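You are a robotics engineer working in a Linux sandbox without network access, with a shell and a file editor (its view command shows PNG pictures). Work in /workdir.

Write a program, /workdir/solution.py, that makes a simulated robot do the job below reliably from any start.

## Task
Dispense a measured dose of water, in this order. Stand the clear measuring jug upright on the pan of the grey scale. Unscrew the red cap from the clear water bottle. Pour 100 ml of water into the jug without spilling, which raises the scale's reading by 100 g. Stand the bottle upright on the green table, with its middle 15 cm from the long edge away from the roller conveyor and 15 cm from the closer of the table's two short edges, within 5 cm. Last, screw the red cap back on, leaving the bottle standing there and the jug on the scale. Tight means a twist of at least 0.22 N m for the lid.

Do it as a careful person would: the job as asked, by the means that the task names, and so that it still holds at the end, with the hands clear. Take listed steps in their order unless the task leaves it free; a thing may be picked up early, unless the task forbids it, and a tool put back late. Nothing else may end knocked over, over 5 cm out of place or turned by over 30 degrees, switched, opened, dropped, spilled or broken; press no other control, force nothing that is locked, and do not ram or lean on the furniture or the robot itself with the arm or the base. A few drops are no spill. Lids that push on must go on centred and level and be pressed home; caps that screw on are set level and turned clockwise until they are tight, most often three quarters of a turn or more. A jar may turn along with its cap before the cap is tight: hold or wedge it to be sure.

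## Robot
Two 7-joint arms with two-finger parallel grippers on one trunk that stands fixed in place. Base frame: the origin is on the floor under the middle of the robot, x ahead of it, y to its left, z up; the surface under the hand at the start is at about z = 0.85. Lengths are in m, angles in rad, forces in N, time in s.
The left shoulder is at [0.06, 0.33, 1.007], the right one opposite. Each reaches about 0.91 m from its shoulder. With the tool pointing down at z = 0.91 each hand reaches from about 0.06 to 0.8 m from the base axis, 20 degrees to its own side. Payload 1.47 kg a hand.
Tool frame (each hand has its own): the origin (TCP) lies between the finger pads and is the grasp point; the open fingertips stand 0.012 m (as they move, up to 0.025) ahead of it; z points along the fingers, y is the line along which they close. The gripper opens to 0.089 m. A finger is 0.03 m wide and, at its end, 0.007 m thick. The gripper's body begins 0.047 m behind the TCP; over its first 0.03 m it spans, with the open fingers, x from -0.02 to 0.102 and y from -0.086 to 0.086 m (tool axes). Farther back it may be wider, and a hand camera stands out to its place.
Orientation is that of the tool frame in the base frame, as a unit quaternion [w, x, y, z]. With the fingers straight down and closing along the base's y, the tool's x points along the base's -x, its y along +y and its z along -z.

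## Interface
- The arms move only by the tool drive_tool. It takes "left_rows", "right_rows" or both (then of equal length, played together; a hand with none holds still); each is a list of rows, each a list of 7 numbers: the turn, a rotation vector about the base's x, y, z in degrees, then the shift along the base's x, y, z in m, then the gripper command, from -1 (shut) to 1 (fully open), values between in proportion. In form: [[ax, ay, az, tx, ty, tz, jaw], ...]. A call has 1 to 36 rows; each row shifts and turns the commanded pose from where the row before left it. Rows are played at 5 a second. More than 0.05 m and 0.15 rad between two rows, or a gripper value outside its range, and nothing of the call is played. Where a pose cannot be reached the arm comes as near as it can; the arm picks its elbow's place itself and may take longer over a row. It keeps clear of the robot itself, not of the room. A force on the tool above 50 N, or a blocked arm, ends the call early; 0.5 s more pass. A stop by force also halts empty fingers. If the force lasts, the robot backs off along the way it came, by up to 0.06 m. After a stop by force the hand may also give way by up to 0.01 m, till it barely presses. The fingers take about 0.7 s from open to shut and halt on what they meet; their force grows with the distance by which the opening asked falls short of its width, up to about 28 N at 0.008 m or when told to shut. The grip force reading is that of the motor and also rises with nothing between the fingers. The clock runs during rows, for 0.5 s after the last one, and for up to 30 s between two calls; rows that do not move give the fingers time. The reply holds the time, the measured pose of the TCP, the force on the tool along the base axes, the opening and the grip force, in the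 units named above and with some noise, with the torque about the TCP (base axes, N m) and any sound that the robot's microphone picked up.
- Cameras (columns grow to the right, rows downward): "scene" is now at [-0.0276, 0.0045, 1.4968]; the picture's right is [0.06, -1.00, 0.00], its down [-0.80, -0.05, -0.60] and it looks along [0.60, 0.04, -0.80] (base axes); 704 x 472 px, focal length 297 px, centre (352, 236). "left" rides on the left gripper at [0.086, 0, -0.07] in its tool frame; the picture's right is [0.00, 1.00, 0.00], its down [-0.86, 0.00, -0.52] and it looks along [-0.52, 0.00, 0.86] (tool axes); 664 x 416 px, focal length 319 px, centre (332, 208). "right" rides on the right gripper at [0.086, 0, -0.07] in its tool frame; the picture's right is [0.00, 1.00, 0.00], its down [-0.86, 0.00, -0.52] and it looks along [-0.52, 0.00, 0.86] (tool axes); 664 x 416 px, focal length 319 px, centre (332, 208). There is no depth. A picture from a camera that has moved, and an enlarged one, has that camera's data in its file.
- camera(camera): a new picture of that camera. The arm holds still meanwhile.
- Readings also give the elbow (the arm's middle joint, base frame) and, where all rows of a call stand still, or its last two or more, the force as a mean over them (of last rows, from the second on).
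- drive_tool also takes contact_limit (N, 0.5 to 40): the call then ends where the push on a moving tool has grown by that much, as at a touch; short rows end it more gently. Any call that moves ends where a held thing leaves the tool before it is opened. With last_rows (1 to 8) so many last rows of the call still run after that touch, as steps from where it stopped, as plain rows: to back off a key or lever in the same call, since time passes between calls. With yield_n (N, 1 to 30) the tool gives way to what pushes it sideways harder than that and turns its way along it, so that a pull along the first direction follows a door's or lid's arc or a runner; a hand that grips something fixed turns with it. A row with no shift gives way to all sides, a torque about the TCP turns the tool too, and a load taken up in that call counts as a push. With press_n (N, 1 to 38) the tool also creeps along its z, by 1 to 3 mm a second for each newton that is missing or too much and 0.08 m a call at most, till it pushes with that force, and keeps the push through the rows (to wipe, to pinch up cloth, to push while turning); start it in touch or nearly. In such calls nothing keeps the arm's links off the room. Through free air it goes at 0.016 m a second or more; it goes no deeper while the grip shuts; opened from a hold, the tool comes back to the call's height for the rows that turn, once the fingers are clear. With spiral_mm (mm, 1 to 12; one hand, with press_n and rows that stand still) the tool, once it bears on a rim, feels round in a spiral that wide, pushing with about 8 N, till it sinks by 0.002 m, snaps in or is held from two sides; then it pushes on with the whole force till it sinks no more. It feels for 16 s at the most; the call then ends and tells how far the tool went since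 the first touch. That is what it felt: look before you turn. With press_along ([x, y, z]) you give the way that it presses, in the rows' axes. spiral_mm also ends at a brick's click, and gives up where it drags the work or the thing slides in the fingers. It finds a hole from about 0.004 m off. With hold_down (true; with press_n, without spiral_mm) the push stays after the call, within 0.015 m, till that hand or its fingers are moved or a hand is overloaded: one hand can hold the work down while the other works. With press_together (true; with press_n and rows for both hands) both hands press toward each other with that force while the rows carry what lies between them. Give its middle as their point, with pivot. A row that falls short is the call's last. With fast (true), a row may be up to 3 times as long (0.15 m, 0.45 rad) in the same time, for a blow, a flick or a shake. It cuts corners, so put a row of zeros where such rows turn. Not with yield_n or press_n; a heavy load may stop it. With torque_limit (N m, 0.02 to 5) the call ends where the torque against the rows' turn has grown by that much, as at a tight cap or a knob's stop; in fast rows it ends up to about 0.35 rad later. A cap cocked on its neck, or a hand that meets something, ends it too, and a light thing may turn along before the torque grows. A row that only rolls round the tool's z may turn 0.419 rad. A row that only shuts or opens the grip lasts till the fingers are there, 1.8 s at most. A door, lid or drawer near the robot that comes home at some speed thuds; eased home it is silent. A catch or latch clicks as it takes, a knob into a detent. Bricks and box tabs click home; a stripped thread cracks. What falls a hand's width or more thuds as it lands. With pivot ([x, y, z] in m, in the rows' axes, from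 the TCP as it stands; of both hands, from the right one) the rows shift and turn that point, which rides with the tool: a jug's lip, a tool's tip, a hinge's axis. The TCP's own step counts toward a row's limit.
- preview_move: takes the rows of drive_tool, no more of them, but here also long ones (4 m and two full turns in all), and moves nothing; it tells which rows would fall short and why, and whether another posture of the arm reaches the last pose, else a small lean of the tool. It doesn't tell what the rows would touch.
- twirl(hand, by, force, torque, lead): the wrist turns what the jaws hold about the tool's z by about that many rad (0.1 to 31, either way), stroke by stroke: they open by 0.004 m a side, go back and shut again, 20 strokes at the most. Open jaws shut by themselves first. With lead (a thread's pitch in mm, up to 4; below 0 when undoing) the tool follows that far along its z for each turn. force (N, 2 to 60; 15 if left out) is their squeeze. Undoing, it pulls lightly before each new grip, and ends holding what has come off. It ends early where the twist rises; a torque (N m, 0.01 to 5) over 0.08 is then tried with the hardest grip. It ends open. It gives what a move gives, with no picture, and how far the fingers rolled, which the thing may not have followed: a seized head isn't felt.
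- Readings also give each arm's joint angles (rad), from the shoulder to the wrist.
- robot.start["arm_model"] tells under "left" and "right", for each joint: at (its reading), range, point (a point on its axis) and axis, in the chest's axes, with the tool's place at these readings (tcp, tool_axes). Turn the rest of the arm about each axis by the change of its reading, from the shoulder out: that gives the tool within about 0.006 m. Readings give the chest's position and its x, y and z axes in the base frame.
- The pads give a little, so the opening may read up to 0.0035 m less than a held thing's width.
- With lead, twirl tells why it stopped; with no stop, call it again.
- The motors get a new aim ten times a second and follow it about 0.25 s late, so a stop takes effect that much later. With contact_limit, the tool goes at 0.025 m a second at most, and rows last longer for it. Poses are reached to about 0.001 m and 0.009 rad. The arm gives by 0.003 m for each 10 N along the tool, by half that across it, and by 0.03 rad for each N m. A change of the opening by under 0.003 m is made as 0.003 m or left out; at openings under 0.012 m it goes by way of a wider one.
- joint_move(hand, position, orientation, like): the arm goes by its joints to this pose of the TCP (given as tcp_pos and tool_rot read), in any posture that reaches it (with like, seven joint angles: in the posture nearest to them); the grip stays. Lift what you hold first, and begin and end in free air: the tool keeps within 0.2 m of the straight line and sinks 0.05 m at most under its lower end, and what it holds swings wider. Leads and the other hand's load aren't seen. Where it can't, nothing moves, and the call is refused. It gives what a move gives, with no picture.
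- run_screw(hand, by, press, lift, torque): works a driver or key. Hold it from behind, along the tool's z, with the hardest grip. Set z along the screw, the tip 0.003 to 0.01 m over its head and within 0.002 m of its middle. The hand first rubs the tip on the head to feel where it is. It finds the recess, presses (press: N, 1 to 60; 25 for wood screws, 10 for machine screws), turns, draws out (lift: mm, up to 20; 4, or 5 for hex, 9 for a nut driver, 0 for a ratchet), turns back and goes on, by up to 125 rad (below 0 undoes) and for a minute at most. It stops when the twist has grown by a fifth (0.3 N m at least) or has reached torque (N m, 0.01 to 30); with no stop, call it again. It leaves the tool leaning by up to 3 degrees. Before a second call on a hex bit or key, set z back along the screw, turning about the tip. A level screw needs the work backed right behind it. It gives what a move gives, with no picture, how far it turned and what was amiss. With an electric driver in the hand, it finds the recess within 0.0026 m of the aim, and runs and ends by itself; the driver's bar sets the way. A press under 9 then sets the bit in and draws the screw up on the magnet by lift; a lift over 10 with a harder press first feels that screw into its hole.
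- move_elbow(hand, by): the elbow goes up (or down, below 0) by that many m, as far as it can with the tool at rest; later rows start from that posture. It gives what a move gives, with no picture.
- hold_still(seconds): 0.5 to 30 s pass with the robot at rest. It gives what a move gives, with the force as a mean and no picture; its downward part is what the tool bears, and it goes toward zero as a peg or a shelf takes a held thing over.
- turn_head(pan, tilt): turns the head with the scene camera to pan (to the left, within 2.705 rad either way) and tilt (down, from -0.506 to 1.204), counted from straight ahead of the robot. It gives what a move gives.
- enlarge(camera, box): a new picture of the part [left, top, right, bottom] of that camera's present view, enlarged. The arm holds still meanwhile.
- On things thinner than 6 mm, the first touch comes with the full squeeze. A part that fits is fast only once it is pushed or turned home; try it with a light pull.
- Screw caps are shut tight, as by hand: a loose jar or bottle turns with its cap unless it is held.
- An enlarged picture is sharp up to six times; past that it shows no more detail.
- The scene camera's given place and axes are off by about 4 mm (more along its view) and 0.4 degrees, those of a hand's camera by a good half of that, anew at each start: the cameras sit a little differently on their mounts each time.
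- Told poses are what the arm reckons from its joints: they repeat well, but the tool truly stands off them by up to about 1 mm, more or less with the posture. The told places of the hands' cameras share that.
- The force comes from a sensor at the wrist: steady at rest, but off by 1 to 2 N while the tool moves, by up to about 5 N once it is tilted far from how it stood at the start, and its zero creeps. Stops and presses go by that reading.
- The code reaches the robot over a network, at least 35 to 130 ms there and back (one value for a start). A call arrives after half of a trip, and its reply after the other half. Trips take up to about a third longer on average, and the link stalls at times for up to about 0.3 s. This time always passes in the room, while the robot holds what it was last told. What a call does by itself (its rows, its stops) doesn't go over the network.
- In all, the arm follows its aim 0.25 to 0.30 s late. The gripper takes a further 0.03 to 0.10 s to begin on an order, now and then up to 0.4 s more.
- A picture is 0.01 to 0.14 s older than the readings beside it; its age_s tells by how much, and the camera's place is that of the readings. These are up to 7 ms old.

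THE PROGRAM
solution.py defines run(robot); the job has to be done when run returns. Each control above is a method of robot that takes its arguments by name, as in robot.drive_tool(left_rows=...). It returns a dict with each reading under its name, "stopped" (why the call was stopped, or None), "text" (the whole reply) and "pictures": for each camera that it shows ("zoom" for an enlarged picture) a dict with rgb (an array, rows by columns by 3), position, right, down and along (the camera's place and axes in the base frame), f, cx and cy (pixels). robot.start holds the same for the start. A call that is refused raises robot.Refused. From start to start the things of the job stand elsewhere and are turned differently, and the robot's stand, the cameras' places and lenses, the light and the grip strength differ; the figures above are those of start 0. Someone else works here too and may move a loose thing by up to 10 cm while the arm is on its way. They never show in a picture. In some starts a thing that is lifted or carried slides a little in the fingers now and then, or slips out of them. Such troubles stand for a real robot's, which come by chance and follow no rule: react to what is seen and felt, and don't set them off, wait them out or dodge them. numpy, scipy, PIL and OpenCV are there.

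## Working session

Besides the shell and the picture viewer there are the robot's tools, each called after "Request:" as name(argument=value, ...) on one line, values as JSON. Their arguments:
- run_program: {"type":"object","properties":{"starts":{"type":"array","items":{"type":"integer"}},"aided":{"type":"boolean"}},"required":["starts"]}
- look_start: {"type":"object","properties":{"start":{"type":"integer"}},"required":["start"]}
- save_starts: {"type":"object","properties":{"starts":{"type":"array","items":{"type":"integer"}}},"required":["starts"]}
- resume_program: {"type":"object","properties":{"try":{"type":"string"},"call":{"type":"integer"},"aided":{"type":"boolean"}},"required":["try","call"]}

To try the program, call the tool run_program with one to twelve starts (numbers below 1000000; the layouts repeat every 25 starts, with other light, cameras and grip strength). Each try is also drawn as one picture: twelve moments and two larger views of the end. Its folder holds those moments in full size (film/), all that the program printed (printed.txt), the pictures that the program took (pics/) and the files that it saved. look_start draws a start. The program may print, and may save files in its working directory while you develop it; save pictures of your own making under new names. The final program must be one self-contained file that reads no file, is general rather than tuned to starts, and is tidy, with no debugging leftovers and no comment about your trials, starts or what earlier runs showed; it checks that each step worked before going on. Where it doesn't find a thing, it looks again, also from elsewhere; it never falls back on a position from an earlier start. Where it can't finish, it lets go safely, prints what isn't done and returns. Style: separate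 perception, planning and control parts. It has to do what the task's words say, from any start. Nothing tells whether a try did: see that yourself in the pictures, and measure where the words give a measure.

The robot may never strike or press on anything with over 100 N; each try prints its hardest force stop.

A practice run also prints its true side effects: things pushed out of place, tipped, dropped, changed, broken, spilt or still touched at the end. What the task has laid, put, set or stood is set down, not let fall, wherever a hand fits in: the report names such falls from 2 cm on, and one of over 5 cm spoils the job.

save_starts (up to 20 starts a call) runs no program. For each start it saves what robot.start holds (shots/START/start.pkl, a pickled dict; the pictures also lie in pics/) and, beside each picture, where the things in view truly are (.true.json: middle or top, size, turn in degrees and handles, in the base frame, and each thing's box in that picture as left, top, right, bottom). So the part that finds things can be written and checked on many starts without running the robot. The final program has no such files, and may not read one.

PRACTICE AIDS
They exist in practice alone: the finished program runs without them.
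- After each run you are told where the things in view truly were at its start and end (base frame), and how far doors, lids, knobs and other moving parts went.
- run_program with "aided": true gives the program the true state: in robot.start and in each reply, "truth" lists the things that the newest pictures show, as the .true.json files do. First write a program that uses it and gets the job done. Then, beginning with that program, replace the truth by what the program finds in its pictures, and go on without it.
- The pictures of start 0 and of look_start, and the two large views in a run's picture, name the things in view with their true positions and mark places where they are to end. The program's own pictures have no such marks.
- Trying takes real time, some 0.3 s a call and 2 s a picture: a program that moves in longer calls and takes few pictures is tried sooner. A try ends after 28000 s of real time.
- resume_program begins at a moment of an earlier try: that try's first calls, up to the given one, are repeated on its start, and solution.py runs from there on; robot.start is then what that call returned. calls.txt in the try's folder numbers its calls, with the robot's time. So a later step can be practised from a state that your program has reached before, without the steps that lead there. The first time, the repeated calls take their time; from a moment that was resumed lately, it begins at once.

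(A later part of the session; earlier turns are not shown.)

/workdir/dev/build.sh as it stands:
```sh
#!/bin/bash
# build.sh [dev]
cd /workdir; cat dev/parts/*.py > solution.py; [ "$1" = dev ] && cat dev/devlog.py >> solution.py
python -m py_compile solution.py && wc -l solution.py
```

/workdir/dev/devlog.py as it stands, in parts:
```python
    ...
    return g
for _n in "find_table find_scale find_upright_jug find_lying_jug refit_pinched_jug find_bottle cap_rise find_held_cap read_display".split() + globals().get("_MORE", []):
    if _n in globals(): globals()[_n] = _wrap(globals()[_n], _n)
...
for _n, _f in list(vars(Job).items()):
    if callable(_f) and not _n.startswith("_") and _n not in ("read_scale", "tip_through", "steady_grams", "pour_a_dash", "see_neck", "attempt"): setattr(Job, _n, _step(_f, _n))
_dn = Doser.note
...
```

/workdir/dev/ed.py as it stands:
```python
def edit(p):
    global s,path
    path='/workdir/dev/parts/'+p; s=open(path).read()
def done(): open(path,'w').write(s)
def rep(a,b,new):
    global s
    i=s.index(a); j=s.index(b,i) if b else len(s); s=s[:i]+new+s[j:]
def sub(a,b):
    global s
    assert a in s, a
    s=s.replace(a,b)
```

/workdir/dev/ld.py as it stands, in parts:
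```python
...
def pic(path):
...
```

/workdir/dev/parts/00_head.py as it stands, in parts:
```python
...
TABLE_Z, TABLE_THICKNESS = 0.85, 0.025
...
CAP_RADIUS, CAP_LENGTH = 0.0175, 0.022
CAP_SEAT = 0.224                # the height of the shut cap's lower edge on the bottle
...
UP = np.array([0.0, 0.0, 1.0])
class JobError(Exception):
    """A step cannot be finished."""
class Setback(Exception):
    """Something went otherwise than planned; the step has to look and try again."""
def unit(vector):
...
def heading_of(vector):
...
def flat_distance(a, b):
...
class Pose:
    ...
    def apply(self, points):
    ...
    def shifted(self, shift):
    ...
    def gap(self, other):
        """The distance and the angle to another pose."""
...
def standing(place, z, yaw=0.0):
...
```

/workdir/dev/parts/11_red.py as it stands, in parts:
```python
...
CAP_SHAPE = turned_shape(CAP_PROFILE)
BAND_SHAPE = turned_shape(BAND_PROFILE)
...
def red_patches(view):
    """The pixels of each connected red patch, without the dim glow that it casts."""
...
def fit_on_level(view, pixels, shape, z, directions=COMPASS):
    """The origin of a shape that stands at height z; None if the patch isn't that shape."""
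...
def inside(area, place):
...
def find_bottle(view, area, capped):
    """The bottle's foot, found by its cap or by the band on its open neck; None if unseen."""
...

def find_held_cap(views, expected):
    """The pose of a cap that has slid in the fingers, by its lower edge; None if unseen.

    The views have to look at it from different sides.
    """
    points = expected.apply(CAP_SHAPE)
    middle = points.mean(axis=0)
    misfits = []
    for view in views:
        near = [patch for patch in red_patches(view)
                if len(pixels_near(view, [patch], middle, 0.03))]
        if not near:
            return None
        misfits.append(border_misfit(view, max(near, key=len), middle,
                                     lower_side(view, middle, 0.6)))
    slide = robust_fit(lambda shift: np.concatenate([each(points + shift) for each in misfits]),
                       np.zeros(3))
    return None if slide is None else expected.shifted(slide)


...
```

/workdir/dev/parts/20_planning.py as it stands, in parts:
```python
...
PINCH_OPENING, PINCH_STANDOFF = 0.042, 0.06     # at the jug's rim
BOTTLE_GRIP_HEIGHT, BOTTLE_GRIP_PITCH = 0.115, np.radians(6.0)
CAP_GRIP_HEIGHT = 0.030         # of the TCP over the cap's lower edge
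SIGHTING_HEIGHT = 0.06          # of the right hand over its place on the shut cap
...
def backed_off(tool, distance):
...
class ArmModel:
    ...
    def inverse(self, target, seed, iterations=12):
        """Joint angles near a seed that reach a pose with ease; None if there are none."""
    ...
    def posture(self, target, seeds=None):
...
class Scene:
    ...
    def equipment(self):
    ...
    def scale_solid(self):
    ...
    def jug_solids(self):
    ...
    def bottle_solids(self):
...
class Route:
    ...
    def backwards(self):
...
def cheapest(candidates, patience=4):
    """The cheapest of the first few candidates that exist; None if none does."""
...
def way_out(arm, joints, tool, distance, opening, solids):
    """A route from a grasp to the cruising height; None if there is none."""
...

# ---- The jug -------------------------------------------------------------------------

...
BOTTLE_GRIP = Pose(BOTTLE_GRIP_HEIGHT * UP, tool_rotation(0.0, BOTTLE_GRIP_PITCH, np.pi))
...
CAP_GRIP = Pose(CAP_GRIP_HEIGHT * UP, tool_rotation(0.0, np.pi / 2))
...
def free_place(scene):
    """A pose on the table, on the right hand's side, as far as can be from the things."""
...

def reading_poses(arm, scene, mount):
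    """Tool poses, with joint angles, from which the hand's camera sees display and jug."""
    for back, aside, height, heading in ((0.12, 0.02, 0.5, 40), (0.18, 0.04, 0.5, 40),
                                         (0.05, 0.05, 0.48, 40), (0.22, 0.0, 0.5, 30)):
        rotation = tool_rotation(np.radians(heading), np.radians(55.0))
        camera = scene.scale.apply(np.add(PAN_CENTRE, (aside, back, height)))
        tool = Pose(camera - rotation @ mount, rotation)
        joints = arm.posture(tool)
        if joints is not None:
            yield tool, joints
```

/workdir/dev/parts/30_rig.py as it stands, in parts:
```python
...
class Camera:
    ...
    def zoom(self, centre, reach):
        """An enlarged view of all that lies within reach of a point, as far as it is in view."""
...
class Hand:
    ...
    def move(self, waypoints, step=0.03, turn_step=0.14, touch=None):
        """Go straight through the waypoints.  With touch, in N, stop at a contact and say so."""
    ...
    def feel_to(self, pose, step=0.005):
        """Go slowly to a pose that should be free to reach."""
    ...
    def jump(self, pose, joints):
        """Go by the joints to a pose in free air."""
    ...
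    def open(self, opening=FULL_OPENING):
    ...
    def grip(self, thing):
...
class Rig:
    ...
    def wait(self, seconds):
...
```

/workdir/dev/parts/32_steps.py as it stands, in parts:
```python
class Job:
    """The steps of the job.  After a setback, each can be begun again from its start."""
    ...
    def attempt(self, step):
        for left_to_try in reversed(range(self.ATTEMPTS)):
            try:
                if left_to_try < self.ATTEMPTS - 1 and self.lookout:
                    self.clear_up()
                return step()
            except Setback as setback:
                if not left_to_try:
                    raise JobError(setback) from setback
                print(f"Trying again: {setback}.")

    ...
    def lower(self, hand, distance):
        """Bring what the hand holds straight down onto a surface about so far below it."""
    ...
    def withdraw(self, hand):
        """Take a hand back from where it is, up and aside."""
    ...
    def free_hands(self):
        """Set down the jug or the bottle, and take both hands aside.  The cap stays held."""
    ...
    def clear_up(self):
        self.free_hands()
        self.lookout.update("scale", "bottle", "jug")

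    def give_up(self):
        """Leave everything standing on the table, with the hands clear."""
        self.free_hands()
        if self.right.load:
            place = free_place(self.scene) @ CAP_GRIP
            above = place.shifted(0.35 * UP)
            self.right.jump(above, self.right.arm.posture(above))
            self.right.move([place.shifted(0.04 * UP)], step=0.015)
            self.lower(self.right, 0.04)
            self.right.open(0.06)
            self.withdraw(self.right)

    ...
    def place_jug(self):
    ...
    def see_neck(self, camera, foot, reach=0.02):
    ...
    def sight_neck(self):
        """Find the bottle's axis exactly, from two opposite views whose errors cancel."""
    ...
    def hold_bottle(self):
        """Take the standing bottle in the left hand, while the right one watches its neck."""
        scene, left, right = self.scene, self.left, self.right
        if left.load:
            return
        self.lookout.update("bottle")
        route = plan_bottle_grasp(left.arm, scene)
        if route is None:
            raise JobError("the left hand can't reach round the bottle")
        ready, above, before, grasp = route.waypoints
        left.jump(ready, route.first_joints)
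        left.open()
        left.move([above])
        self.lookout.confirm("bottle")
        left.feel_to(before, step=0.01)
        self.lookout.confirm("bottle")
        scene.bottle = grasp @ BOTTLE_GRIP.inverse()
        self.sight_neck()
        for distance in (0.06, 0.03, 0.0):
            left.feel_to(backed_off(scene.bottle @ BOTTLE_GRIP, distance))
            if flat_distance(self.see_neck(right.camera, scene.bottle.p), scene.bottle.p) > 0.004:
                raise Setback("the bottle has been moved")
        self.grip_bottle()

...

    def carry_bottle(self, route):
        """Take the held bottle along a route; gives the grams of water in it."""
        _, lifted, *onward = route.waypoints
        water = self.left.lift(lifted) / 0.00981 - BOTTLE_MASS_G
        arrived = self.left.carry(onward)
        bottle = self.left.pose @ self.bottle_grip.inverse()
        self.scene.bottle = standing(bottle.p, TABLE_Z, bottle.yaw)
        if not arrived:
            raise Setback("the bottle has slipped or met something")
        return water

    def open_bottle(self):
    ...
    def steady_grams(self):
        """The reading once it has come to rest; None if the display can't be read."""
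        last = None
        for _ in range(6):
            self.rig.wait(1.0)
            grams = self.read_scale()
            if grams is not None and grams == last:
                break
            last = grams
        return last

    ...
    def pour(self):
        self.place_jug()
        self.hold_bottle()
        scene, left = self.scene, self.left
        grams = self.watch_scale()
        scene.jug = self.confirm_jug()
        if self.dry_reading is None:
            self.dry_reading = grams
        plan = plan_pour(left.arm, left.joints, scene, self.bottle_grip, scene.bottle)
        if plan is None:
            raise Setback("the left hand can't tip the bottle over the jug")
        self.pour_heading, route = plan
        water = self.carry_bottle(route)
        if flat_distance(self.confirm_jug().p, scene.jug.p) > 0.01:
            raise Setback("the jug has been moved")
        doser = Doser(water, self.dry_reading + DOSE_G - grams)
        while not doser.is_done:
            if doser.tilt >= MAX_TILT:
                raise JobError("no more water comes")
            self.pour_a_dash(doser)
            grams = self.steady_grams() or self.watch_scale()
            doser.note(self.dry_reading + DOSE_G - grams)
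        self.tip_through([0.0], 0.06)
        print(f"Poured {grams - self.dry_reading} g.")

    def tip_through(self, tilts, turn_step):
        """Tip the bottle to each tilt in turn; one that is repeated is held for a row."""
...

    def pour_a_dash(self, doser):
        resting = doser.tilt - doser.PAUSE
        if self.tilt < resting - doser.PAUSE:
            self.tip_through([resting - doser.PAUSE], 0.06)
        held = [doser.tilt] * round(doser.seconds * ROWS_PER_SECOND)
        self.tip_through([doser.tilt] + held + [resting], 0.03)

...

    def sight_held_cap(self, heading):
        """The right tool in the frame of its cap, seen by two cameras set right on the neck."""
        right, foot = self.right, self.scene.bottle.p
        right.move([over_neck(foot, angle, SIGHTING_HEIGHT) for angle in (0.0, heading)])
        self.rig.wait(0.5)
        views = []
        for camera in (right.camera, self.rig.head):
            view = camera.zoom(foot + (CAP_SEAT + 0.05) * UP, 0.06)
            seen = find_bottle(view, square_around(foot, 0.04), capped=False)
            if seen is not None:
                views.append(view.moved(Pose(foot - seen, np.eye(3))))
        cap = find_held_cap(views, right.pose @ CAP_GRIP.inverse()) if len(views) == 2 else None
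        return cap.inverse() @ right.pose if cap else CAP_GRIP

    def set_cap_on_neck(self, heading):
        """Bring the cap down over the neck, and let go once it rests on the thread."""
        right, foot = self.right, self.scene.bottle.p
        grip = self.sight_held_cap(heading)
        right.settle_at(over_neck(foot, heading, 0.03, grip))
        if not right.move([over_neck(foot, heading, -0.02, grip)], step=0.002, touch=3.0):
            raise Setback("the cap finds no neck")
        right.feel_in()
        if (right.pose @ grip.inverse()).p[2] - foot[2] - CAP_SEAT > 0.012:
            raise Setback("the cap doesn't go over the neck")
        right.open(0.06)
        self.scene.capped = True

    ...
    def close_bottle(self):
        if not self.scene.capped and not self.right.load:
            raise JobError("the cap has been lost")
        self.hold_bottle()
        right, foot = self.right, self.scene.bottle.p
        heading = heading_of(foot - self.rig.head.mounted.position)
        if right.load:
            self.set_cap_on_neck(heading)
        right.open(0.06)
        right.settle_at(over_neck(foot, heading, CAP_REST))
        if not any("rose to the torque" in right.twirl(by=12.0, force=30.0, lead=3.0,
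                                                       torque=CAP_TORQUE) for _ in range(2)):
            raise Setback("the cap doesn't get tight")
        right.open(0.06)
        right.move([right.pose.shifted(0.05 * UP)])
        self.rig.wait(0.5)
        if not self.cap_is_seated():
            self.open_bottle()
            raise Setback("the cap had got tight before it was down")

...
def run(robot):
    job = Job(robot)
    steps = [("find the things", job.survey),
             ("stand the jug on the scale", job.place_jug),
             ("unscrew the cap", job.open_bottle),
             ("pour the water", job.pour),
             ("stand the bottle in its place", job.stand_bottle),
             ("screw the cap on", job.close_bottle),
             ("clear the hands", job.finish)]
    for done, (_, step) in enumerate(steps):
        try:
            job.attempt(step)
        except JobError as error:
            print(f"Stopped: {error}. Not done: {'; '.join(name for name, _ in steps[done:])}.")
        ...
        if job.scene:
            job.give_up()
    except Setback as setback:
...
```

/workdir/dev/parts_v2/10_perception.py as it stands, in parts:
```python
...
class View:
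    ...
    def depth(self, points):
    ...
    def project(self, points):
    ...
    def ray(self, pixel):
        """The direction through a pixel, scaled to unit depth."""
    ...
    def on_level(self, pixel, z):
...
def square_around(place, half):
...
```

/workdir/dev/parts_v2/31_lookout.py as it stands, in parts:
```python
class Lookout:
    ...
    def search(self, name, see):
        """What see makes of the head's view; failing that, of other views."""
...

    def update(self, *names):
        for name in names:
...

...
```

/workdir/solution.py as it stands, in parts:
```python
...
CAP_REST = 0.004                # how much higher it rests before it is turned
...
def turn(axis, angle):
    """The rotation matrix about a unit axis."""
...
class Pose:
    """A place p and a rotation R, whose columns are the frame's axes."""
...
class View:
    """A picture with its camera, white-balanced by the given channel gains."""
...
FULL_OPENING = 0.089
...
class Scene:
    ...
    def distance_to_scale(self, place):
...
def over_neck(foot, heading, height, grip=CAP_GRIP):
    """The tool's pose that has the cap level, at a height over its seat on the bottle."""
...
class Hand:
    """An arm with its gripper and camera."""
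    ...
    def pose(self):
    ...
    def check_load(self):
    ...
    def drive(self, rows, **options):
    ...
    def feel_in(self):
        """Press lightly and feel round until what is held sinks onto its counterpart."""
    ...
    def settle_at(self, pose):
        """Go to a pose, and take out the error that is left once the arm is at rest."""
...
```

View /workdir/pics/t.png

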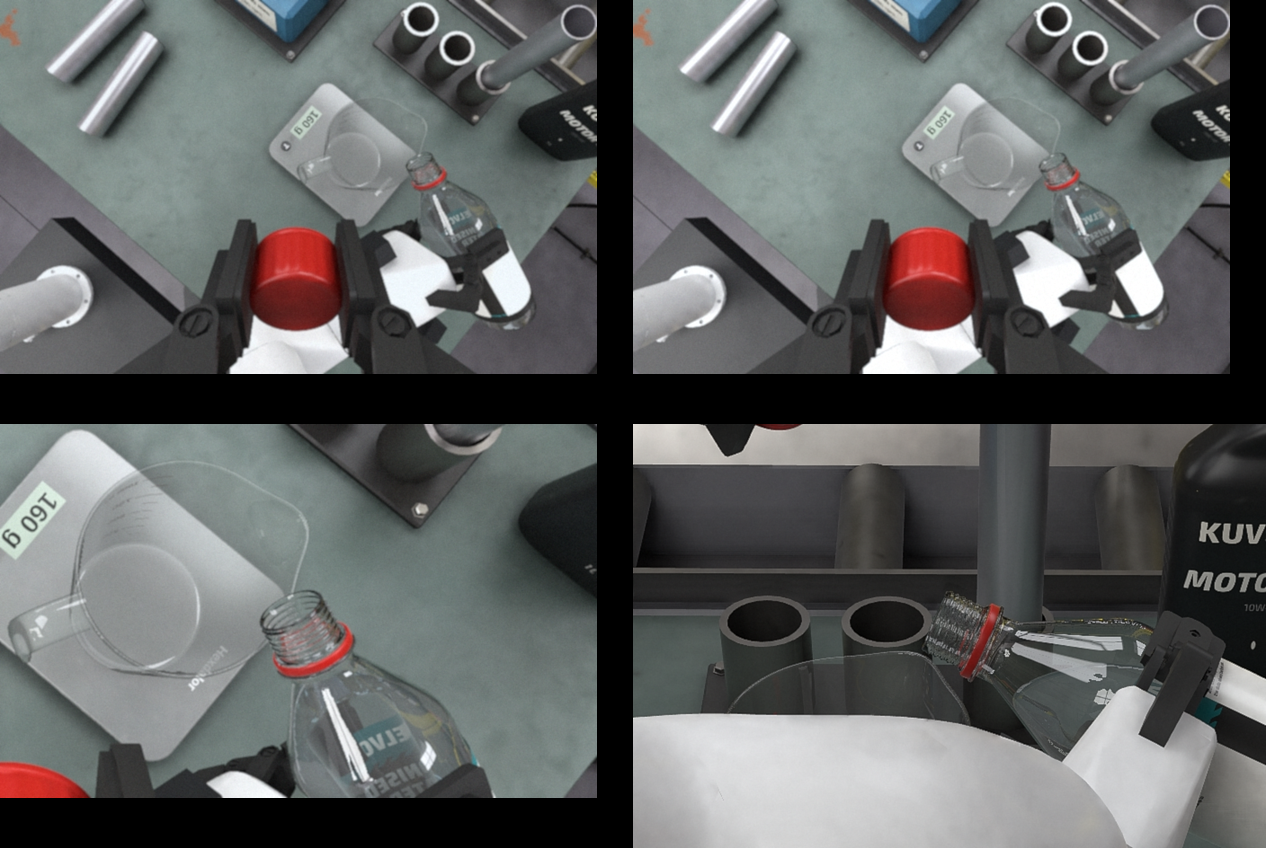

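```bash
cd /workdir; cat > /tmp/e.py <<'EOF'
exec(open('/workdir/dev/ed.py').read())
edit('11_red.py')
sub('''def find_held_cap(''','''def bottle_slide(view, bottle):
    """How far a tipped bottle's band lies off its expected place, in the bottle's frame.

    Between the pads it can't have moved along its y.  None if the band isn't seen.
    """
    band = bottle.apply(BAND_SHAPE.mean(axis=0))
    along = unit(view.project(band + 0.01 * bottle.R[:, 2]) - view.project(band))
    for patch in sorted(red_patches(view), key=len, reverse=True):
        across = patch @ [along[1], -along[0]]
        ends = patch[[np.argmin(across), np.argmax(across)]]
        width = np.ptp(across) * view.depth(band) / view.f
        ways = np.c_[bottle.R[:, 0], bottle.R[:, 2], -view.ray(ends.mean(axis=0))]
        x, z, _ = np.linalg.solve(ways, view.position - band)
        if abs(width - 2 * CAP_RADIUS) < 0.007 and np.hypot(x, z) < 0.07:
            return np.array([x, 0.0, z])
    return None


def find_loose_cap(view, area):
    """The foot of a cap that stands on the table; None if there is none."""
    for patch in sorted(red_patches(view), key=len, reverse=True):
        if len(patch) > 20 and inside(area, view.on_level(patch.mean(axis=0), TABLE_Z)):
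            foot = fit_on_level(view, patch, CAP_SHAPE, TABLE_Z)
            if foot is not None:
                return foot
    return None


def find_held_cap(''')
done()

edit('31_lookout.py')
sub('''    def update(self''','''    def sees_cap_on_bottle(self):
        foot = self.scene.bottle.p
        view = self.rig.head.zoom(foot + CAP_SEAT * UP, 0.06)
        return find_bottle(view, square_around(foot, 0.04), capped=True) is not None

    def see_loose_cap(self, camera):
        (front, back), (right, left) = area = self.scene.work_area
        for y in (right + 0.2, left - 0.24):
            foot = find_loose_cap(camera.zoom(np.array([(front + back) / 2, y, TABLE_Z]), 0.3), area)
            if foot is not None:
                return standing(foot, TABLE_Z)
        return None

    def update(self''')
done()

edit('20_planning.py')
sub('''def reading_poses(''','''def plan_cap_grasp(arm, scene, cap):
    """The route down to a cap on the table, or to its place there."""
    solids = (scene.equipment() + scene.jug_solids() + scene.bottle_solids()
              + [scene.scale_solid()])
    reach = heading_of(cap.p - arm.shoulder)

    def at_heading(degrees):
        tool = standing(cap.p, TABLE_Z, reach + np.radians(degrees)) @ CAP_GRIP
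        joints = arm.posture(tool)
        leave = joints is not None and way_out(arm, joints, tool, PINCH_STANDOFF, CAP_OPENING, solids)
        return leave.backwards() if leave else None

    return cheapest(map(at_heading, (0, 30, -30, 60, -60, 90, -90, 135, -135)))


def reading_poses(''')
sub('''CAP_GRIP_HEIGHT = 0.030 ''','''CAP_OPENING = 0.06
CAP_GRIP_HEIGHT = 0.030 ''')
done()

edit('32_steps.py')
s=s.replace('.open(0.06)','.open(CAP_OPENING)')
sub('''        self.free_hands()
        self.lookout.update("scale", "bottle", "jug")
''','''        self.free_hands()
        if not self.scene.capped and not self.right.load:
            self.scene.capped = self.lookout.sees_cap_on_bottle()
        self.lookout.update("scale", "bottle", "jug")
''')
rep('    def give_up','    # ---- The jug','''    def put_all_down(self):
        """Leave everything standing on the table, with the hands clear."""
        self.free_hands()
        if self.right.load:
            _, before, _ = self.reach_for_cap(free_place(self.scene))
            self.right.move([before], step=0.015)
            self.lower(self.right, PINCH_STANDOFF)
            self.right.open(CAP_OPENING)
            self.withdraw(self.right)

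''')
sub('job.give_up()','job.put_all_down()')
sub('''    except Setback as setback:
        print(f"The hands could not be cleared: {setback}.")''','''    except (Setback, JobError) as error:
        print(f"The hands could not be cleared: {error}.")''')
rep('''        self.sight_neck()
        for distance in (0.06, 0.03, 0.0):''','    def carry_bottle','''        self.grip_bottle(distances=(0.06, 0.03, 0.0))

    def grip_bottle(self, distances):
        """Bring the open left hand up to the bottle by stages, and shut it."""
        scene, left = self.scene, self.left
        self.sight_neck()
        for distance in distances:
            left.feel_to(backed_off(scene.bottle @ BOTTLE_GRIP, distance))
            neck = self.see_neck(self.right.camera, scene.bottle.p)
            if flat_distance(neck, scene.bottle.p) > 0.004:
                raise Setback("the bottle has been moved")
        left.grip("bottle")
        self.sight_neck()
        self.bottle_grip = scene.bottle.inverse() @ left.pose

''')
sub('''        self.rig.wait(1.0)
        self.grip_bottle()
''','''        self.grip_bottle(distances=(0.0,))
''')
sub('''        self.place_jug()
        self.hold_bottle()
''','''        self.place_jug()
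        self.open_bottle()
        self.hold_bottle()
''')
sub('''    def pour_a_dash(self, doser):''','''    def check_lip(self):
        """Make up for any slide of the tipped bottle in the fingers."""
        bottle = self.left.pose @ self.bottle_grip.inverse()
        for camera in (self.right.camera, self.rig.head):
            slide = bottle_slide(camera.zoom(bottle.apply((CAP_SEAT - 0.02) * UP), 0.07), bottle)
            if slide is not None:
                break
        if slide is None or np.linalg.norm(slide) < 0.01:
            return
        self.bottle_grip = self.bottle_grip.shifted(-slide)
        if self.bottle_grip.gap(BOTTLE_GRIP)[0] > 0.03:
            raise Setback("the bottle has slid too far in the fingers")
        self.tip_through([self.tilt], 0.03)

    def pour_a_dash(self, doser):''')
sub('''        held = [doser.tilt]''','''        self.check_lip()
        held = [doser.tilt]''')
sub('''    def sight_held_cap(self''','''    def reach_for_cap(self, cap):
        """Bring the right hand high over a place on the table; gives the waypoints down to it."""
        route = plan_cap_grasp(self.right.arm, self.scene, cap)
        if route is None:
            raise JobError("the right hand can't reach the cap's place on the table")
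        self.right.jump(route.waypoints[0], route.first_joints)
        return route.waypoints

    def fetch_cap(self):
        """Pick the cap up from the table."""
        right = self.right
        self.free_hands()
        cap = self.lookout.search("cap", self.lookout.see_loose_cap)
        _, before, grasp = self.reach_for_cap(cap)
        right.open(CAP_OPENING)
        right.feel_to(before, step=0.01)
        self.rig.wait(0.5)
        foot = find_loose_cap(right.camera.zoom(cap.p, 0.06), square_around(cap.p, 0.035))
        if foot is None:
            raise Setback("the cap has been moved")
        right.move([before.shifted(foot - cap.p)])
        right.feel_to(grasp.shifted(foot - cap.p))
        right.grip("cap")
        self.withdraw(right)

    def sight_held_cap(self''')
sub('''        grip = self.sight_held_cap(heading)
''','''        grip = self.sight_held_cap(heading)
        if grip.gap(CAP_GRIP)[0] > 0.02:
            self.put_all_down()
            raise Setback("the cap has slid too far into the hand")
''')
sub('''            raise JobError("the cap has been lost")
''','''            self.fetch_cap()
''')
done()
s=open('/workdir/dev/devlog.py').read()
s=s.replace("find_held_cap read_display","find_held_cap bottle_slide find_loose_cap read_display").replace('"pour_a_dash"','"pour_a_dash", "check_lip"')
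open('/workdir/dev/devlog.py','w').write(s)
EOF
python /tmp/e.py; dev/build.sh dev; for r in 112 113 115; do dev/capl.sh runs/024_start$r 150 | grep -v "^$"; grep -A2 spiral runs/024_start$r/log.txt | sed 's/ q\[[^]]*\]//' | cut -c1-250; done
```

```text
2145 solution.py
    find_bottle -> [ 0.4406 -0.1479  0.85  ]
    find_bottle -> [ 0.4405 -0.146   0.85  ]
    find_held_cap -> P([ 0.4413 -0.1471  1.1553] z[ 0. -0.  1.] yaw -17 tilt 0)
      truth cap [0.441, -0.148, 1.166] -68.0 1  INHAND [-0.0004  0.0008 -0.0018]
323 t=532.6 drive_tool right_rows=26 contact_limit=3.0 | [0.4408, -0.1476, 1.0867] F[1.5, -0.2, 1.3] T[0.18, 0.32, -0.01] w0.0335 "stopped in row 15 (
      truth cap [0.441, -0.149, 1.114] -69.0 1  INHAND [-0.0006  0.0009 -0.0017]
332 t=586.2 twirl hand=right by=12.0 force=30.0 lead=3.0 torque=0.36 | [0.4406, -0.1483, 1.1052] F[1.1, -0.8, 0.6] T[0.13, 0.17, -0.01] w0.0512 'the t
      truth cap [0.44, -0.148, 1.089] -67.0 0 
    cap_rise -> -0.0011907521810439426
      truth cap [0.44, -0.148, 1.086] 22.0 0 
324 t=549.9 drive_tool right_rows=5 press_n=6.0 spiral_mm=4.0 | [0.4396, -0.1503, 1.0865] F[2.3, 5.5, 6.9] T[0.6, -0.01, -0.02] w0.0341 {'the right tool went since the first touch': [-0.0012, -0.0025, 0.0]}
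      truth bottle [0.44, -0.15, 0.972] 121.0 1  INHAND [0.0174 0.0002 0.0026]
      truth cap [0.439, -0.151, 1.089] -67.0 0  INHAND [-0.0003  0.0008 -0.0025]
    find_bottle -> [ 0.4351 -0.1575  0.85  ]
    find_bottle -> [ 0.4347 -0.1652  0.85  ]
    find_held_cap -> P([ 0.4361 -0.1586  1.1469] z[ 0. -0.  1.] yaw -19 tilt 0)
      truth cap [0.435, -0.158, 1.157] 83.0 3  INHAND [-0.0011  0.0007  0.0072]
270 t=420.1 drive_tool right_rows=26 contact_limit=3.0 | [0.436, -0.156, 1.1118] F[0.2, -0.2, 0.6] T[0.03, 0.05, 0.0] w0.0336 "stopped in row 8 (right
      truth cap [0.434, -0.156, 1.114] 83.0 2  INHAND [-0.0013  0.0003  0.0072]
279 t=460.1 twirl hand=right by=12.0 force=30.0 lead=3.0 torque=0.36 | [0.4345, -0.1575, 1.1045] F[0.3, 0.1, -0.2] T[-0.01, 0.05, -0.01] w0.0511 'the 
      truth cap [0.435, -0.157, 1.089] 83.0 0  INHAND [-0.001   0.      0.0064]
    cap_rise -> 0.0002744277757532508
      truth cap [0.434, -0.157, 1.086] 173.0 0 
271 t=426.1 drive_tool right_rows=5 press_n=6.0 spiral_mm=4.0 | [0.4359, -0.1573, 1.0954] F[0.5, 0.3, 0.7] T[0.02, 0.04, 0.0] w0.0336 {'stopped': 'stopped in row 5 (right hand): it sank and bears again, or is held from two sides; the commanded pose i
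      truth cap [0.435, -0.157, 1.089] 83.0 0  INHAND [-0.001   0.      0.0064]
272 t=427.5 drive_tool right_rows=3 | [0.4359, -0.1573, 1.0954] F[0.2, -0.2, -0.3] T[0.02, 0.04, 0.0] w0.0595
    find_bottle -> [ 0.3909 -0.2501  0.85  ]
    find_bottle -> [ 0.3943 -0.2493  0.85  ]
    find_held_cap -> P([ 0.3902 -0.2498  1.1398] z[0. 0. 1.] yaw -31 tilt 0)
      truth cap [0.391, -0.249, 1.15] -109.0 1  INHAND [-0.0004 -0.0002  0.0143]
312 t=504.1 drive_tool right_rows=26 contact_limit=3.0 | [0.3922, -0.2497, 1.1028] F[-0.2, -0.5, 0.0] T[-0.03, 0.03, 0.0] w0.034 "stopped in row 16 (r
      truth cap [0.391, -0.248, 1.114] -109.0 1  INHAND [-0.0016 -0.0007  0.0143]
321 t=555.6 twirl hand=right by=12.0 force=30.0 lead=3.0 torque=0.36 | [0.3918, -0.2501, 1.1061] F[0.4, 0.0, -0.1] T[0.0, 0.05, 0.0] w0.0513 'the twis
      truth cap [0.391, -0.249, 1.088] -110.0 0 
    cap_rise -> -4.5102097641802354e-05
      truth cap [0.391, -0.249, 1.086] -18.0 0 
313 t=521.3 drive_tool right_rows=5 press_n=6.0 spiral_mm=4.0 | [0.3922, -0.2492, 1.1027] F[0.4, -2.1, 4.6] T[-0.09, -0.02, 0.02] w0.034 {'the right tool went since the first touch': [-0.0001, 0.0005, -0.0001]}
      truth bottle [0.392, -0.248, 0.972] 82.0 0  INHAND [-0.0066 -0.     -0.0015]
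      truth cap [0.392, -0.248, 1.089] -110.0 0  INHAND [-0.0009 -0.0009  0.0137]
```

```bash
cd /workdir; cat > /tmp/e.py <<'EOF'
exec(open('/workdir/dev/ed.py').read())
edit('32_steps.py')
sub('''        """The right tool in the frame of its cap, seen by two cameras set right on the neck."""''','''        """The right tool in the frame of its cap, as two cameras set right on the neck see it."""''')
sub('''        return cap.inverse() @ right.pose if cap else CAP_GRIP
''','''        return cap and cap.inverse() @ right.pose
''')
rep('        grip = self.sight_held_cap(heading)','        right.open(CAP_OPENING)\n        self.scene.capped = True','''        seen = self.sight_held_cap(heading)
        grip = seen or CAP_GRIP
        if grip.gap(CAP_GRIP)[0] > 0.023:
            self.put_all_down()
            raise Setback("the cap has slid too far into the hand")

        def is_on_rim():
            return (right.pose @ grip.inverse()).p[2] - foot[2] - CAP_SEAT > CAP_REST + 0.005

        right.settle_at(over_neck(foot, heading, 0.03, grip))
        if not right.move([over_neck(foot, heading, -0.02, grip)], step=0.002, touch=3.0):
            raise Setback("the cap finds no neck")
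        if is_on_rim() or not seen:
            right.feel_in()
        if is_on_rim():
            raise Setback("the cap doesn't go over the neck")
''')
done()
EOF
python /tmp/e.py; cat > dev/hooks.py <<'EOF'

# ---- dev scenarios
_SC = {}
def _loosen(hand, extra=0.006, rows=1):
    jaw = hand.jaw
    hand.jaw = 2.0 * (hand.width + extra) / FULL_OPENING - 1.0
    hand.drive(np.zeros((rows, 6))); hand.jaw = jaw; hand.drive(np.zeros((2, 6)))
    print("HOOK loosened", hand.side, file=_LOG); print("HOOK", _SC)
def _once(name):
    if _SC.get("name") == name and not _SC.get("done"):
        _SC["done"] = True; return True
_shc = Job.sight_held_cap
def _shc2(self, h):
    r = _shc(self, h)
    return CAP_GRIP.shifted(-0.024 * UP) if _once("deep") else r
Job.sight_held_cap = _shc2
_ws = Job.watch_scale
def _ws2(self):
    r = _ws(self)
    if _once("capdrop"): _loosen(self.right)
    return r
Job.watch_scale = _ws2
_mv = Hand.move
def _mv2(self, w, step=0.03, **k):
    if self.load == "cap" and step == 0.006 and _once("capneck"):
        _mv(self, [self.pose.shifted(0.008 * UP)], step=step); _loosen(self); self.check_load()
    if self.load == "cap" and step == 0.006 and _once("caplift"):
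        _mv(self, [self.pose.shifted(0.07 * UP)], step=step); _loosen(self); self.check_load()
    if self.load == "jug" and k.get("touch") and step == 0.012:
        d = _JOB[0].scene.distance_to_scale(self.pose.p + self.pose.R @ _JOB[1])
        if (d < 0.025 and _once("jugedge")) or (d < 0.12 and _once("jugtable")): _loosen(self, 0.003)
    return _mv(self, w, step=step, **k)
Hand.move = _mv2
_JOB = [None, None]
_cj = Job.carry_jug
def _cj2(self, hand):
    _JOB[:] = self, hand.pose.inverse().apply(self.scene.jug.p); return _cj(self, hand)
Job.carry_jug = _cj2
_pd = Job.pour_a_dash
def _pd2(self, d):
    if _once("tiltslip"):
        self.tip_through([0.3], 0.06); _loosen(self.left, 0.004)
    if _once("stop"): raise JobError("test")
    return _pd(self, d)
Job.pour_a_dash = _pd2
_run = run
def run(robot):
    b = [x for x in robot.start["truth"] if x["name"] == "deionised water bottle"][0]["centre"]
    for (x, y), name in _MAP.items():
        if abs(b[0] - x) + abs(b[1] - y) < 0.004: _SC["name"] = name
    _run(robot)
EOF
dev/build.sh dev; (echo '_MAP={(0.43,-0.115):"deep",(0.386,-0.193):"capdrop",(0.457,-0.281):"capneck",(0.491,-0.1):"caplift",(0.458,-0.206):"jugedge",(0.449,-0.227):"jugtable",(0.452,0.013):"tiltslip",(0.494,-0.309):"stop"}'; cat dev/hooks.py) >> solution.py; python - <<'EOF'
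exec(open('/workdir/dev/ld.py').read())
P=glob.glob('/workdir/runs/025*/pics')[0]
# truth: centre [0.623,-0.103,1.031], tilt ~69.4, heading?
tool_p=np.array([0.6246,-0.0883,1.0374])
for n in (216,217):
    v=View(pic(f'{P}/{n}_zoom.png'))
    for h in (-10,):
        R=turn(UP,np.radians(h))@turn((-1.,0,0),np.radians(69.4))
        b=Pose(tool_p-R@np.array([0,0,0.115]),R)
        print(bottle_slide(v,b))
EOF
```

```text
2151 solution.py
[ 0.0025  0.     -0.0216]
[ 0.0023  0.     -0.0202]
```

Request:
run_program(starts=[100,101,102,104,105,108,109,110], aided=true)

```text
start 100: the program ran to its end; ended at 629 s after 407 calls; force stops 0; side effects: none; picture: runs/026_start100/film.png
truly, at the start (base frame, m): measuring jug middle [0.284, 0.101, 0.922], turned 89.0 degrees; kitchen scale pan top [0.6, -0.048, 0.868], turned 180.0 degrees; deionised water bottle middle [0.43, -0.115, 0.971], turned 109.0 degrees; deburring table top [0.4, 0.08, 0.85], turned 180.0 degrees; lid middle [0.43, -0.115, 1.085], turned 109.0 degrees
truly, at the end (base frame, m): measuring jug middle [0.619, -0.031, 0.94], turned 36.0 degrees; kitchen scale pan top [0.6, -0.048, 0.868], turned 180.0 degrees; deionised water bottle middle [0.397, -0.243, 0.971], turned 99.0 degrees; deburring table top [0.4, 0.08, 0.85], turned 180.0 degrees; lid middle [0.397, -0.243, 1.086], turned -24.0 degrees; silver tube sample middle [0.441, 0.348, 0.87], turned -83.0 degrees; silver tube sample middle [0.48, 0.443, 0.87], turned -92.0 degrees
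truly, parts that move: kitchen scale tare button slides from 0 (shut) to 2 (open) mm: -0 at the start, -0 to -0 on the way, -0 at the end; abrasive disc turns from 0 (shut) to 360 (open) degrees: 0 at the start, 0 to 0 on the way, 0 at the end
Poured 99 g.
Trying again: the cap has slid too far into the hand.
All steps are done.

start 101: the program ran to its end; ended at 555 s after 371 calls; force stops 0; side effects: none; picture: runs/026_start101/film.png
truly, at the start (base frame, m): measuring jug middle [0.405, 0.214, 0.922], turned -88.0 degrees; kitchen scale pan top [0.65, 0.052, 0.868], turned 180.0 degrees; deionised water bottle middle [0.386, -0.193, 0.971], turned 4.0 degrees; deburring table top [0.45, 0.18, 0.85], turned 180.0 degrees; lid middle [0.386, -0.193, 1.085], turned 4.0 degrees; kitchen scale tare button middle [0.595, 0.156, 0.869], slid to -0.0 (shut 0.0, open 0.002)
truly, at the end (base frame, m): measuring jug middle [0.657, 0.045, 0.94], turned -29.0 degrees; kitchen scale pan top [0.65, 0.052, 0.868], turned 180.0 degrees; deionised water bottle middle [0.438, -0.154, 0.971], turned 11.0 degrees; deburring table top [0.45, 0.18, 0.85], turned 180.0 degrees
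truly, parts that move: kitchen scale tare button slides from 0 (shut) to 2 (open) mm: -0 at the start, -0 to -0 on the way, -0 at the end; abrasive disc turns from 0 (shut) to 360 (open) degrees: 0 at the start, 0 to 0 on the way, 0 at the end; deburrer switch turns from 0 (shut) to 60 (open) degrees: 0 at the start, 0 to 0 on the way, 0 at the end
HOOK {'name': 'capdrop', 'done': True}
Poured 101 g.
Trying again: the right hand doesn't hold the cap.
Stopped: the right hand can't reach the cap's place on the table. Not done: screw the cap on; clear the hands.

start 102: the program ran to its end; ended at 507 s after 323 calls; force stops 0; side effects: none; picture: runs/026_start102/film.png
truly, at the start (base frame, m): measuring jug middle [0.405, 0.158, 0.922], turned 120.0 degrees; kitchen scale pan top [0.65, -0.048, 0.868], turned 180.0 degrees; deionised water bottle middle [0.457, -0.281, 0.971], turned 160.0 degrees; deburring table top [0.45, 0.08, 0.85], turned 180.0 degrees; lid middle [0.457, -0.281, 1.085], turned 160.0 degrees; kitchen scale tare button middle [0.595, 0.056, 0.869], slid to -0.0 (shut 0.0, open 0.002); silver tube sample middle [0.491, 0.348, 0.87], turned -83.0 degrees; kitchen scale middle [0.65, -0.03, 0.859], turned 180.0 degrees
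truly, at the end (base frame, m): measuring jug middle [0.637, -0.044, 0.94], turned 151.0 degrees; kitchen scale pan top [0.65, -0.048, 0.868], turned 180.0 degrees; deionised water bottle middle [0.439, -0.251, 0.971], turned 161.0 degrees; deburring table top [0.45, 0.08, 0.85], turned 180.0 degrees; lid middle [0.439, -0.251, 1.086], turned 48.0 degrees
truly, parts that move: kitchen scale tare button slides from 0 (shut) to 2 (open) mm: -0 at the start, -0 to -0 on the way, -0 at the end; abrasive disc turns from 0 (shut) to 360 (open) degrees: 0 at the start, 0 to 0 on the way, 0 at the end; deburrer switch turns from 0 (shut) to 60 (open) degrees: 0 at the start, 0 to 0 on the way, 0 at the end
HOOK {'name': 'capneck', 'done': True}
Poured 99 g.
All steps are done.

start 104: the program ran to its end; ended at 612 s after 381 calls; force stops 0; side effects: none; picture: runs/026_start104/film.png
truly, at the start (base frame, m): measuring jug middle [0.423, 0.158, 0.922], turned -60.0 degrees; kitchen scale pan top [0.7, 0.002, 0.868], turned 180.0 degrees; deionised water bottle middle [0.491, -0.1, 0.971], turned 99.0 degrees; deburring table top [0.5, 0.13, 0.85], turned 180.0 degrees; lid middle [0.491, -0.1, 1.085], turned 99.0 degrees; kitchen scale tare button middle [0.645, 0.106, 0.869], slid to -0.0 (shut 0.0, open 0.002)
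truly, at the end (base frame, m): measuring jug middle [0.707, -0.008, 0.94], turned -50.0 degrees; kitchen scale pan top [0.7, 0.002, 0.868], turned 180.0 degrees; deionised water bottle middle [0.483, -0.202, 0.971], turned 87.0 degrees; deburring table top [0.5, 0.13, 0.85], turned 180.0 degrees; lid middle [0.483, -0.202, 1.086], turned 168.0 degrees
truly, parts that move: kitchen scale tare button slides from 0 (shut) to 2 (open) mm: -0 at the start, -0 to -0 on the way, -0 at the end; abrasive disc turns from 0 (shut) to 360 (open) degrees: 0 at the start, 0 to 0 on the way, 0 at the end; deburrer switch turns from 0 (shut) to 60 (open) degrees: 0 at the start, 0 to 0 on the way, 0 at the end
Trying again: the jug has been moved.
HOOK {'name': 'caplift', 'done': True}
Trying again: the right hand doesn't hold the cap.
Poured 99 g.
All steps are done.

start 105: the program ran to its end; ended at 472 s after 304 calls; force stops 0; side effects: none; picture: runs/026_start105/film.png
truly, at the start (base frame, m): measuring jug middle [0.38, 0.174, 0.922], turned 24.0 degrees; kitchen scale pan top [0.65, 0.002, 0.868], turned 180.0 degrees; deionised water bottle middle [0.458, -0.206, 0.971], turned 74.0 degrees; deburring table top [0.45, 0.13, 0.85], turned -180.0 degrees; lid middle [0.458, -0.206, 1.085], turned 74.0 degrees; kitchen scale tare button middle [0.595, 0.106, 0.869], slid to -0.0 (shut 0.0, open 0.002)
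truly, at the end (base frame, m): measuring jug middle [0.668, -0.002, 0.94], turned -16.0 degrees; kitchen scale pan top [0.65, 0.002, 0.868], turned 180.0 degrees; deionised water bottle middle [0.436, -0.204, 0.971], turned 79.0 degrees; deburring table top [0.45, 0.13, 0.85], turned -180.0 degrees; lid middle [0.436, -0.204, 1.086], turned -33.0 degrees
truly, parts that move: kitchen scale tare button slides from 0 (shut) to 2 (open) mm: -0 at the start, -0 to -0 on the way, -0 at the end; abrasive disc turns from 0 (shut) to 360 (open) degrees: 0 at the start, 0 to 0 on the way, 0 at the end
HOOK {'name': 'jugedge', 'done': True}
Poured 100 g.
All steps are done.

start 108: the program ran to its end; ended at 518 s after 343 calls; force stops 0; side effects: none; picture: runs/026_start108/film.png
truly, at the start (base frame, m): measuring jug middle [0.385, 0.075, 0.922], turned 89.0 degrees; kitchen scale pan top [0.6, 0.002, 0.868], turned 180.0 degrees; deionised water bottle middle [0.449, -0.227, 0.971], turned 60.0 degrees; deburring table top [0.4, 0.13, 0.85], turned -180.0 degrees; lid middle [0.449, -0.227, 1.085], turned 60.0 degrees; kitchen scale tare button middle [0.545, 0.106, 0.869], slid to -0.0 (shut 0.0, open 0.002); kitchen scale middle [0.6, 0.02, 0.859], turned 180.0 degrees
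truly, at the end (base frame, m): measuring jug middle [0.621, 0.012, 0.94], turned 31.0 degrees; kitchen scale pan top [0.6, 0.002, 0.868], turned 180.0 degrees; deionised water bottle middle [0.395, -0.2, 0.971], turned 57.0 degrees; deburring table top [0.4, 0.13, 0.85], turned -180.0 degrees; lid middle [0.395, -0.2, 1.086], turned -52.0 degrees; silver tube sample middle [0.441, 0.398, 0.87], turned -83.0 degrees; silver tube sample middle [0.48, 0.493, 0.87], turned -92.0 degrees
truly, parts that move: kitchen scale tare button slides from 0 (shut) to 2 (open) mm: -0 at the start, -0 to -0 on the way, -0 at the end; abrasive disc turns from 0 (shut) to 360 (open) degrees: 0 at the start, 0 to 0 on the way, 0 at the end; deburrer switch turns from 0 (shut) to 60 (open) degrees: 0 at the start, 0 to 0 on the way, 0 at the end
HOOK {'name': 'jugtable', 'done': True}
Trying again: the jug has slipped or met something.
Poured 99 g.
All steps are done.

start 109: the program crashed; ended at 391 s after 243 calls; force stops 0; side effects: white spirit/cap is still touched; picture: runs/026_start109/film.png
truly, at the start (base frame, m): measuring jug middle [0.414, 0.248, 0.922], turned -140.0 degrees; kitchen scale pan top [0.65, 0.002, 0.868], turned 180.0 degrees; deionised water bottle middle [0.452, 0.013, 0.971], turned 45.0 degrees; deburring table top [0.45, 0.13, 0.85], turned 180.0 degrees; lid middle [0.452, 0.013, 1.085], turned 45.0 degrees; kitchen scale tare button middle [0.595, 0.106, 0.869], slid to -0.0 (shut 0.0, open 0.002); silver tube sample middle [0.491, 0.398, 0.87], turned -83.0 degrees; kitchen scale middle [0.65, 0.02, 0.859], turned 180.0 degrees
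truly, at the end (base frame, m): measuring jug middle [0.64, 0.01, 0.94], turned -179.0 degrees; kitchen scale pan top [0.65, 0.002, 0.868], turned 180.0 degrees; deionised water bottle middle [0.622, -0.16, 0.973], turned 45.0 degrees; deburring table top [0.45, 0.13, 0.85], turned 180.0 degrees; lid middle [0.28, -0.46, 1.255], turned 140.0 degrees; kitchen scale middle [0.65, 0.02, 0.859], turned 180.0 degrees; kitchen scale tare button middle [0.595, 0.106, 0.869], slid to -0.0 (shut 0.0, open 0.002); silver tube sample middle [0.89, -0.085, 0.958], turned 180.0 degrees; motor oil bottle middle [0.92, -0.24, 0.961], turned -90.0 degrees; lid middle [0.92, -0.24, 1.065], turned -90.0 degrees
truly, parts that move: kitchen scale tare button slides from 0 (shut) to 2 (open) mm: -0 at the start, -0 to -0 on the way, -0 at the end; abrasive disc turns from 0 (shut) to 360 (open) degrees: 0 at the start, 0 to 0 on the way, 0 at the end; deburrer switch turns from 0 (shut) to 60 (open) degrees: 0 at the start, 0 to 0 on the way, 0 at the end
Trying again: the jug has been moved.
HOOK {'name': 'tiltslip', 'done': True}
Trying again: the bottle has slid too far in the fingers.
Trying again: the bottle has been moved.
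Traceback (most recent call last):
  File "solution.py", line 2203, in run
    _run(robot)
    ~~~~^^^^^^^
  File "solution.py", line 2074, in run
    job.attempt(step)
    ~~~~~~~~~~~^^^^^^
  File "solution.py", line 1651, in attempt
    return step()
  File "solution.py", line 2136, in g
    try: r = f(*a, **k)
             ~^^^^^^^^^
  File "solution.py", line 1892, in pour
    self.hold_bottle()
    ~~~~~~~~~~~~~~~~^^
  File "solution.py", line 2136, in g
    try: r = f(*a, **k)
             ~^^^^^^^^^
  File "solution.py", line 1813, in hold_bottle
    self.grip_bottle(distances=(0.06, 0.03, 0.0))
    ~~~~~~~~~~~~~~~~^^^^^^^^^^^^^^^^^^^^^^^^^^^^^
  File "solution.py", line 2136, in g
    try: r = f(*a, **k)
             ~^^^^^^^^^
  File "solution.py", line 1818, in grip_bottle
    self.sight_neck()
    ~~~~~~~~~~~~~~~^^
  File "solution.py", line 2136, in g
    try: r = f(*a, **k)
             ~^^^^^^^^^
  File "solution.py", line 1784, in sight_neck
    right.jump(above, right.arm.posture(above))
    ~~~~~~~~~~^^^^^^^^^^^^^^^^^^^^^^^^^^^^^^^^^
  File "solution.py", line 1476, in jump
    orientation=quaternion.tolist(), like=joints.tolist())["stopped"]
                                          ^^^^^^^^^^^^^
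AttributeError: 'NoneType' object has no attribute 'tolist'

start 110: the program ran to its end; ended at 325 s after 183 calls; force stops 0; side effects: none; picture: runs/026_start110/film.png
truly, at the start (base frame, m): measuring jug middle [0.523, 0.226, 0.922], turned 4.0 degrees; kitchen scale pan top [0.7, -0.048, 0.868], turned 180.0 degrees; deionised water bottle middle [0.494, -0.309, 0.971], turned -81.0 degrees; deburring table top [0.5, 0.08, 0.85], turned 180.0 degrees; lid middle [0.494, -0.309, 1.085], turned -81.0 degrees; kitchen scale tare button middle [0.645, 0.056, 0.869], slid to -0.0 (shut 0.0, open 0.002)
truly, at the end (base frame, m): measuring jug middle [0.714, -0.053, 0.94], turned -1.0 degrees; kitchen scale pan top [0.7, -0.048, 0.868], turned 180.0 degrees; deionised water bottle middle [0.65, -0.227, 0.971], turned -74.0 degrees; deburring table top [0.5, 0.08, 0.85], turned 180.0 degrees; lid middle [0.418, -0.397, 0.861], turned 91.0 degrees
truly, parts that move: kitchen scale tare button slides from 0 (shut) to 2 (open) mm: -0 at the start, -0 to -0 on the way, -0 at the end; deburrer switch turns from 0 (shut) to 60 (open) degrees: 0 at the start, 0 to 0 on the way, 0 at the end; abrasive disc turns from 0 (shut) to 360 (open) degrees: 0 at the start, 0 to 0 on the way, 0 at the end
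Trying again: the jug can't be carried as it is held.
Trying again: the jug can't be carried as it is held.
Stopped: test. Not done: pour the water; stand the bottle in its place; screw the cap on; clear the hands.
```

```bash
cd /workdir; f(){ grep -v "hold_still\|REST\|read_disp" | sed 's/ q\[[^]]*\]//' | cut -c1-170; }; echo 101; grep "truth cap" runs/026_start101/log.txt | tail -3; sed -n '/== fetch_cap/,$p' runs/026_start101/log.txt | grep "find_loose"; echo 104; grep -A8 HOOK runs/026_start104/log.txt | grep "truth cap"; grep "find_loose\|truth cap" runs/026_start104/log.txt | grep -A3 -B1 find_loose | head -12; echo 110; sed -n '/== pinch_jug/,/== open_bottle/p' runs/026_start110/log.txt | grep "^==\|refit\|truth jug\|joint_move" | f | head -40
```

```text
101
      truth cap [0.509, 0.059, 1.246] -134.0 35  INHAND [-0.0003 -0.0001  0.0189]
      truth cap [0.498, 0.146, 0.867] -3.0 90 
      truth cap [0.493, 0.146, 0.867] -3.0 90 
    find_loose_cap -> None
    find_loose_cap -> [0.4957 0.1487 0.85  ]
104
110
== pinch_jug
13 t=20.5 joint_move hand=left | [0.4899, 0.2812, 1.1933] F[0.0, 0.2, 0.1] T[-0.04, 0.0, -0.01] w0.0888
      truth jug [0.528, 0.226, 0.923] 9.0 0  INHAND [0.007  0.0514 0.0534]
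    refit_pinched_jug -> S(P([0.5111 0.2225 0.85  ] z[0. 0. 1.] yaw 9 tilt 0) q=0.44)
== pinch_jug -> <<run_path>.Hand object at 0x7f743f5ee7b0>
== carry_jug
== exception in carry_jug Setback("the jug can't be carried as it is held")
== exception in place_jug Setback("the jug can't be carried as it is held")
== clear_up
== free_hands
== withdraw
      truth jug [0.528, 0.225, 0.922] 9.0 0 
== withdraw
30 t=48.5 joint_move hand=left | [0.2799, 0.4606, 1.2695] F[0.3, 0.2, -0.1] T[-0.02, 0.05, 0.0] w0.042
== place_jug
== pinch_jug
35 t=53.2 joint_move hand=left | [0.4908, 0.2784, 1.1935] F[0.2, 0.2, -0.1] T[-0.03, 0.03, -0.02] w0.042
      truth jug [0.532, 0.226, 0.923] 13.0 0  INHAND [0.0062 0.0521 0.0539]
    refit_pinched_jug -> S(P([0.5158 0.2217 0.85  ] z[0. 0. 1.] yaw 13 tilt 0) q=0.43)
== pinch_jug -> <<run_path>.Hand object at 0x7f743f5ee7b0>
== carry_jug
== exception in carry_jug Setback("the jug can't be carried as it is held")
== exception in place_jug Setback("the jug can't be carried as it is held")
== clear_up
== free_hands
== withdraw
      truth jug [0.532, 0.226, 0.922] 12.0 0 
== withdraw
52 t=80.4 joint_move hand=left | [0.2797, 0.4597, 1.2702] F[0.2, 0.3, 0.3] T[-0.04, 0.04, 0.0] w0.042
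== place_jug
== pinch_jug
57 t=85.7 joint_move hand=left | [0.4715, 0.1708, 1.1932] F[-0.2, 0.2, -0.1] T[-0.04, -0.04, -0.03] w0.042
      truth jug [0.537, 0.223, 0.924] 7.0 1  INHAND [-0.007  -0.0561  0.0539]
    refit_pinched_jug -> S(P([0.5206 0.2212 0.85  ] z[0. 0. 1.] yaw 8 tilt 0) q=0.36)
== pinch_jug -> <<run_path>.Hand object at 0x7f743f5ee7b0>
== carry_jug
      truth jug [0.537, 0.224, 0.963] 7.0 1  INHAND [-0.007  -0.0575  0.0547]
      truth jug [0.559, 0.189, 0.964] 6.0 1  INHAND [-0.0073 -0.0569  0.0541]
      truth jug [0.559, 0.189, 0.963] 6.0 1  INHAND [-0.0073 -0.0568  0.0543]
      truth jug [0.581, 0.154, 0.964] 5.0 1  INHAND [-0.007  -0.0568  0.054 ]
```

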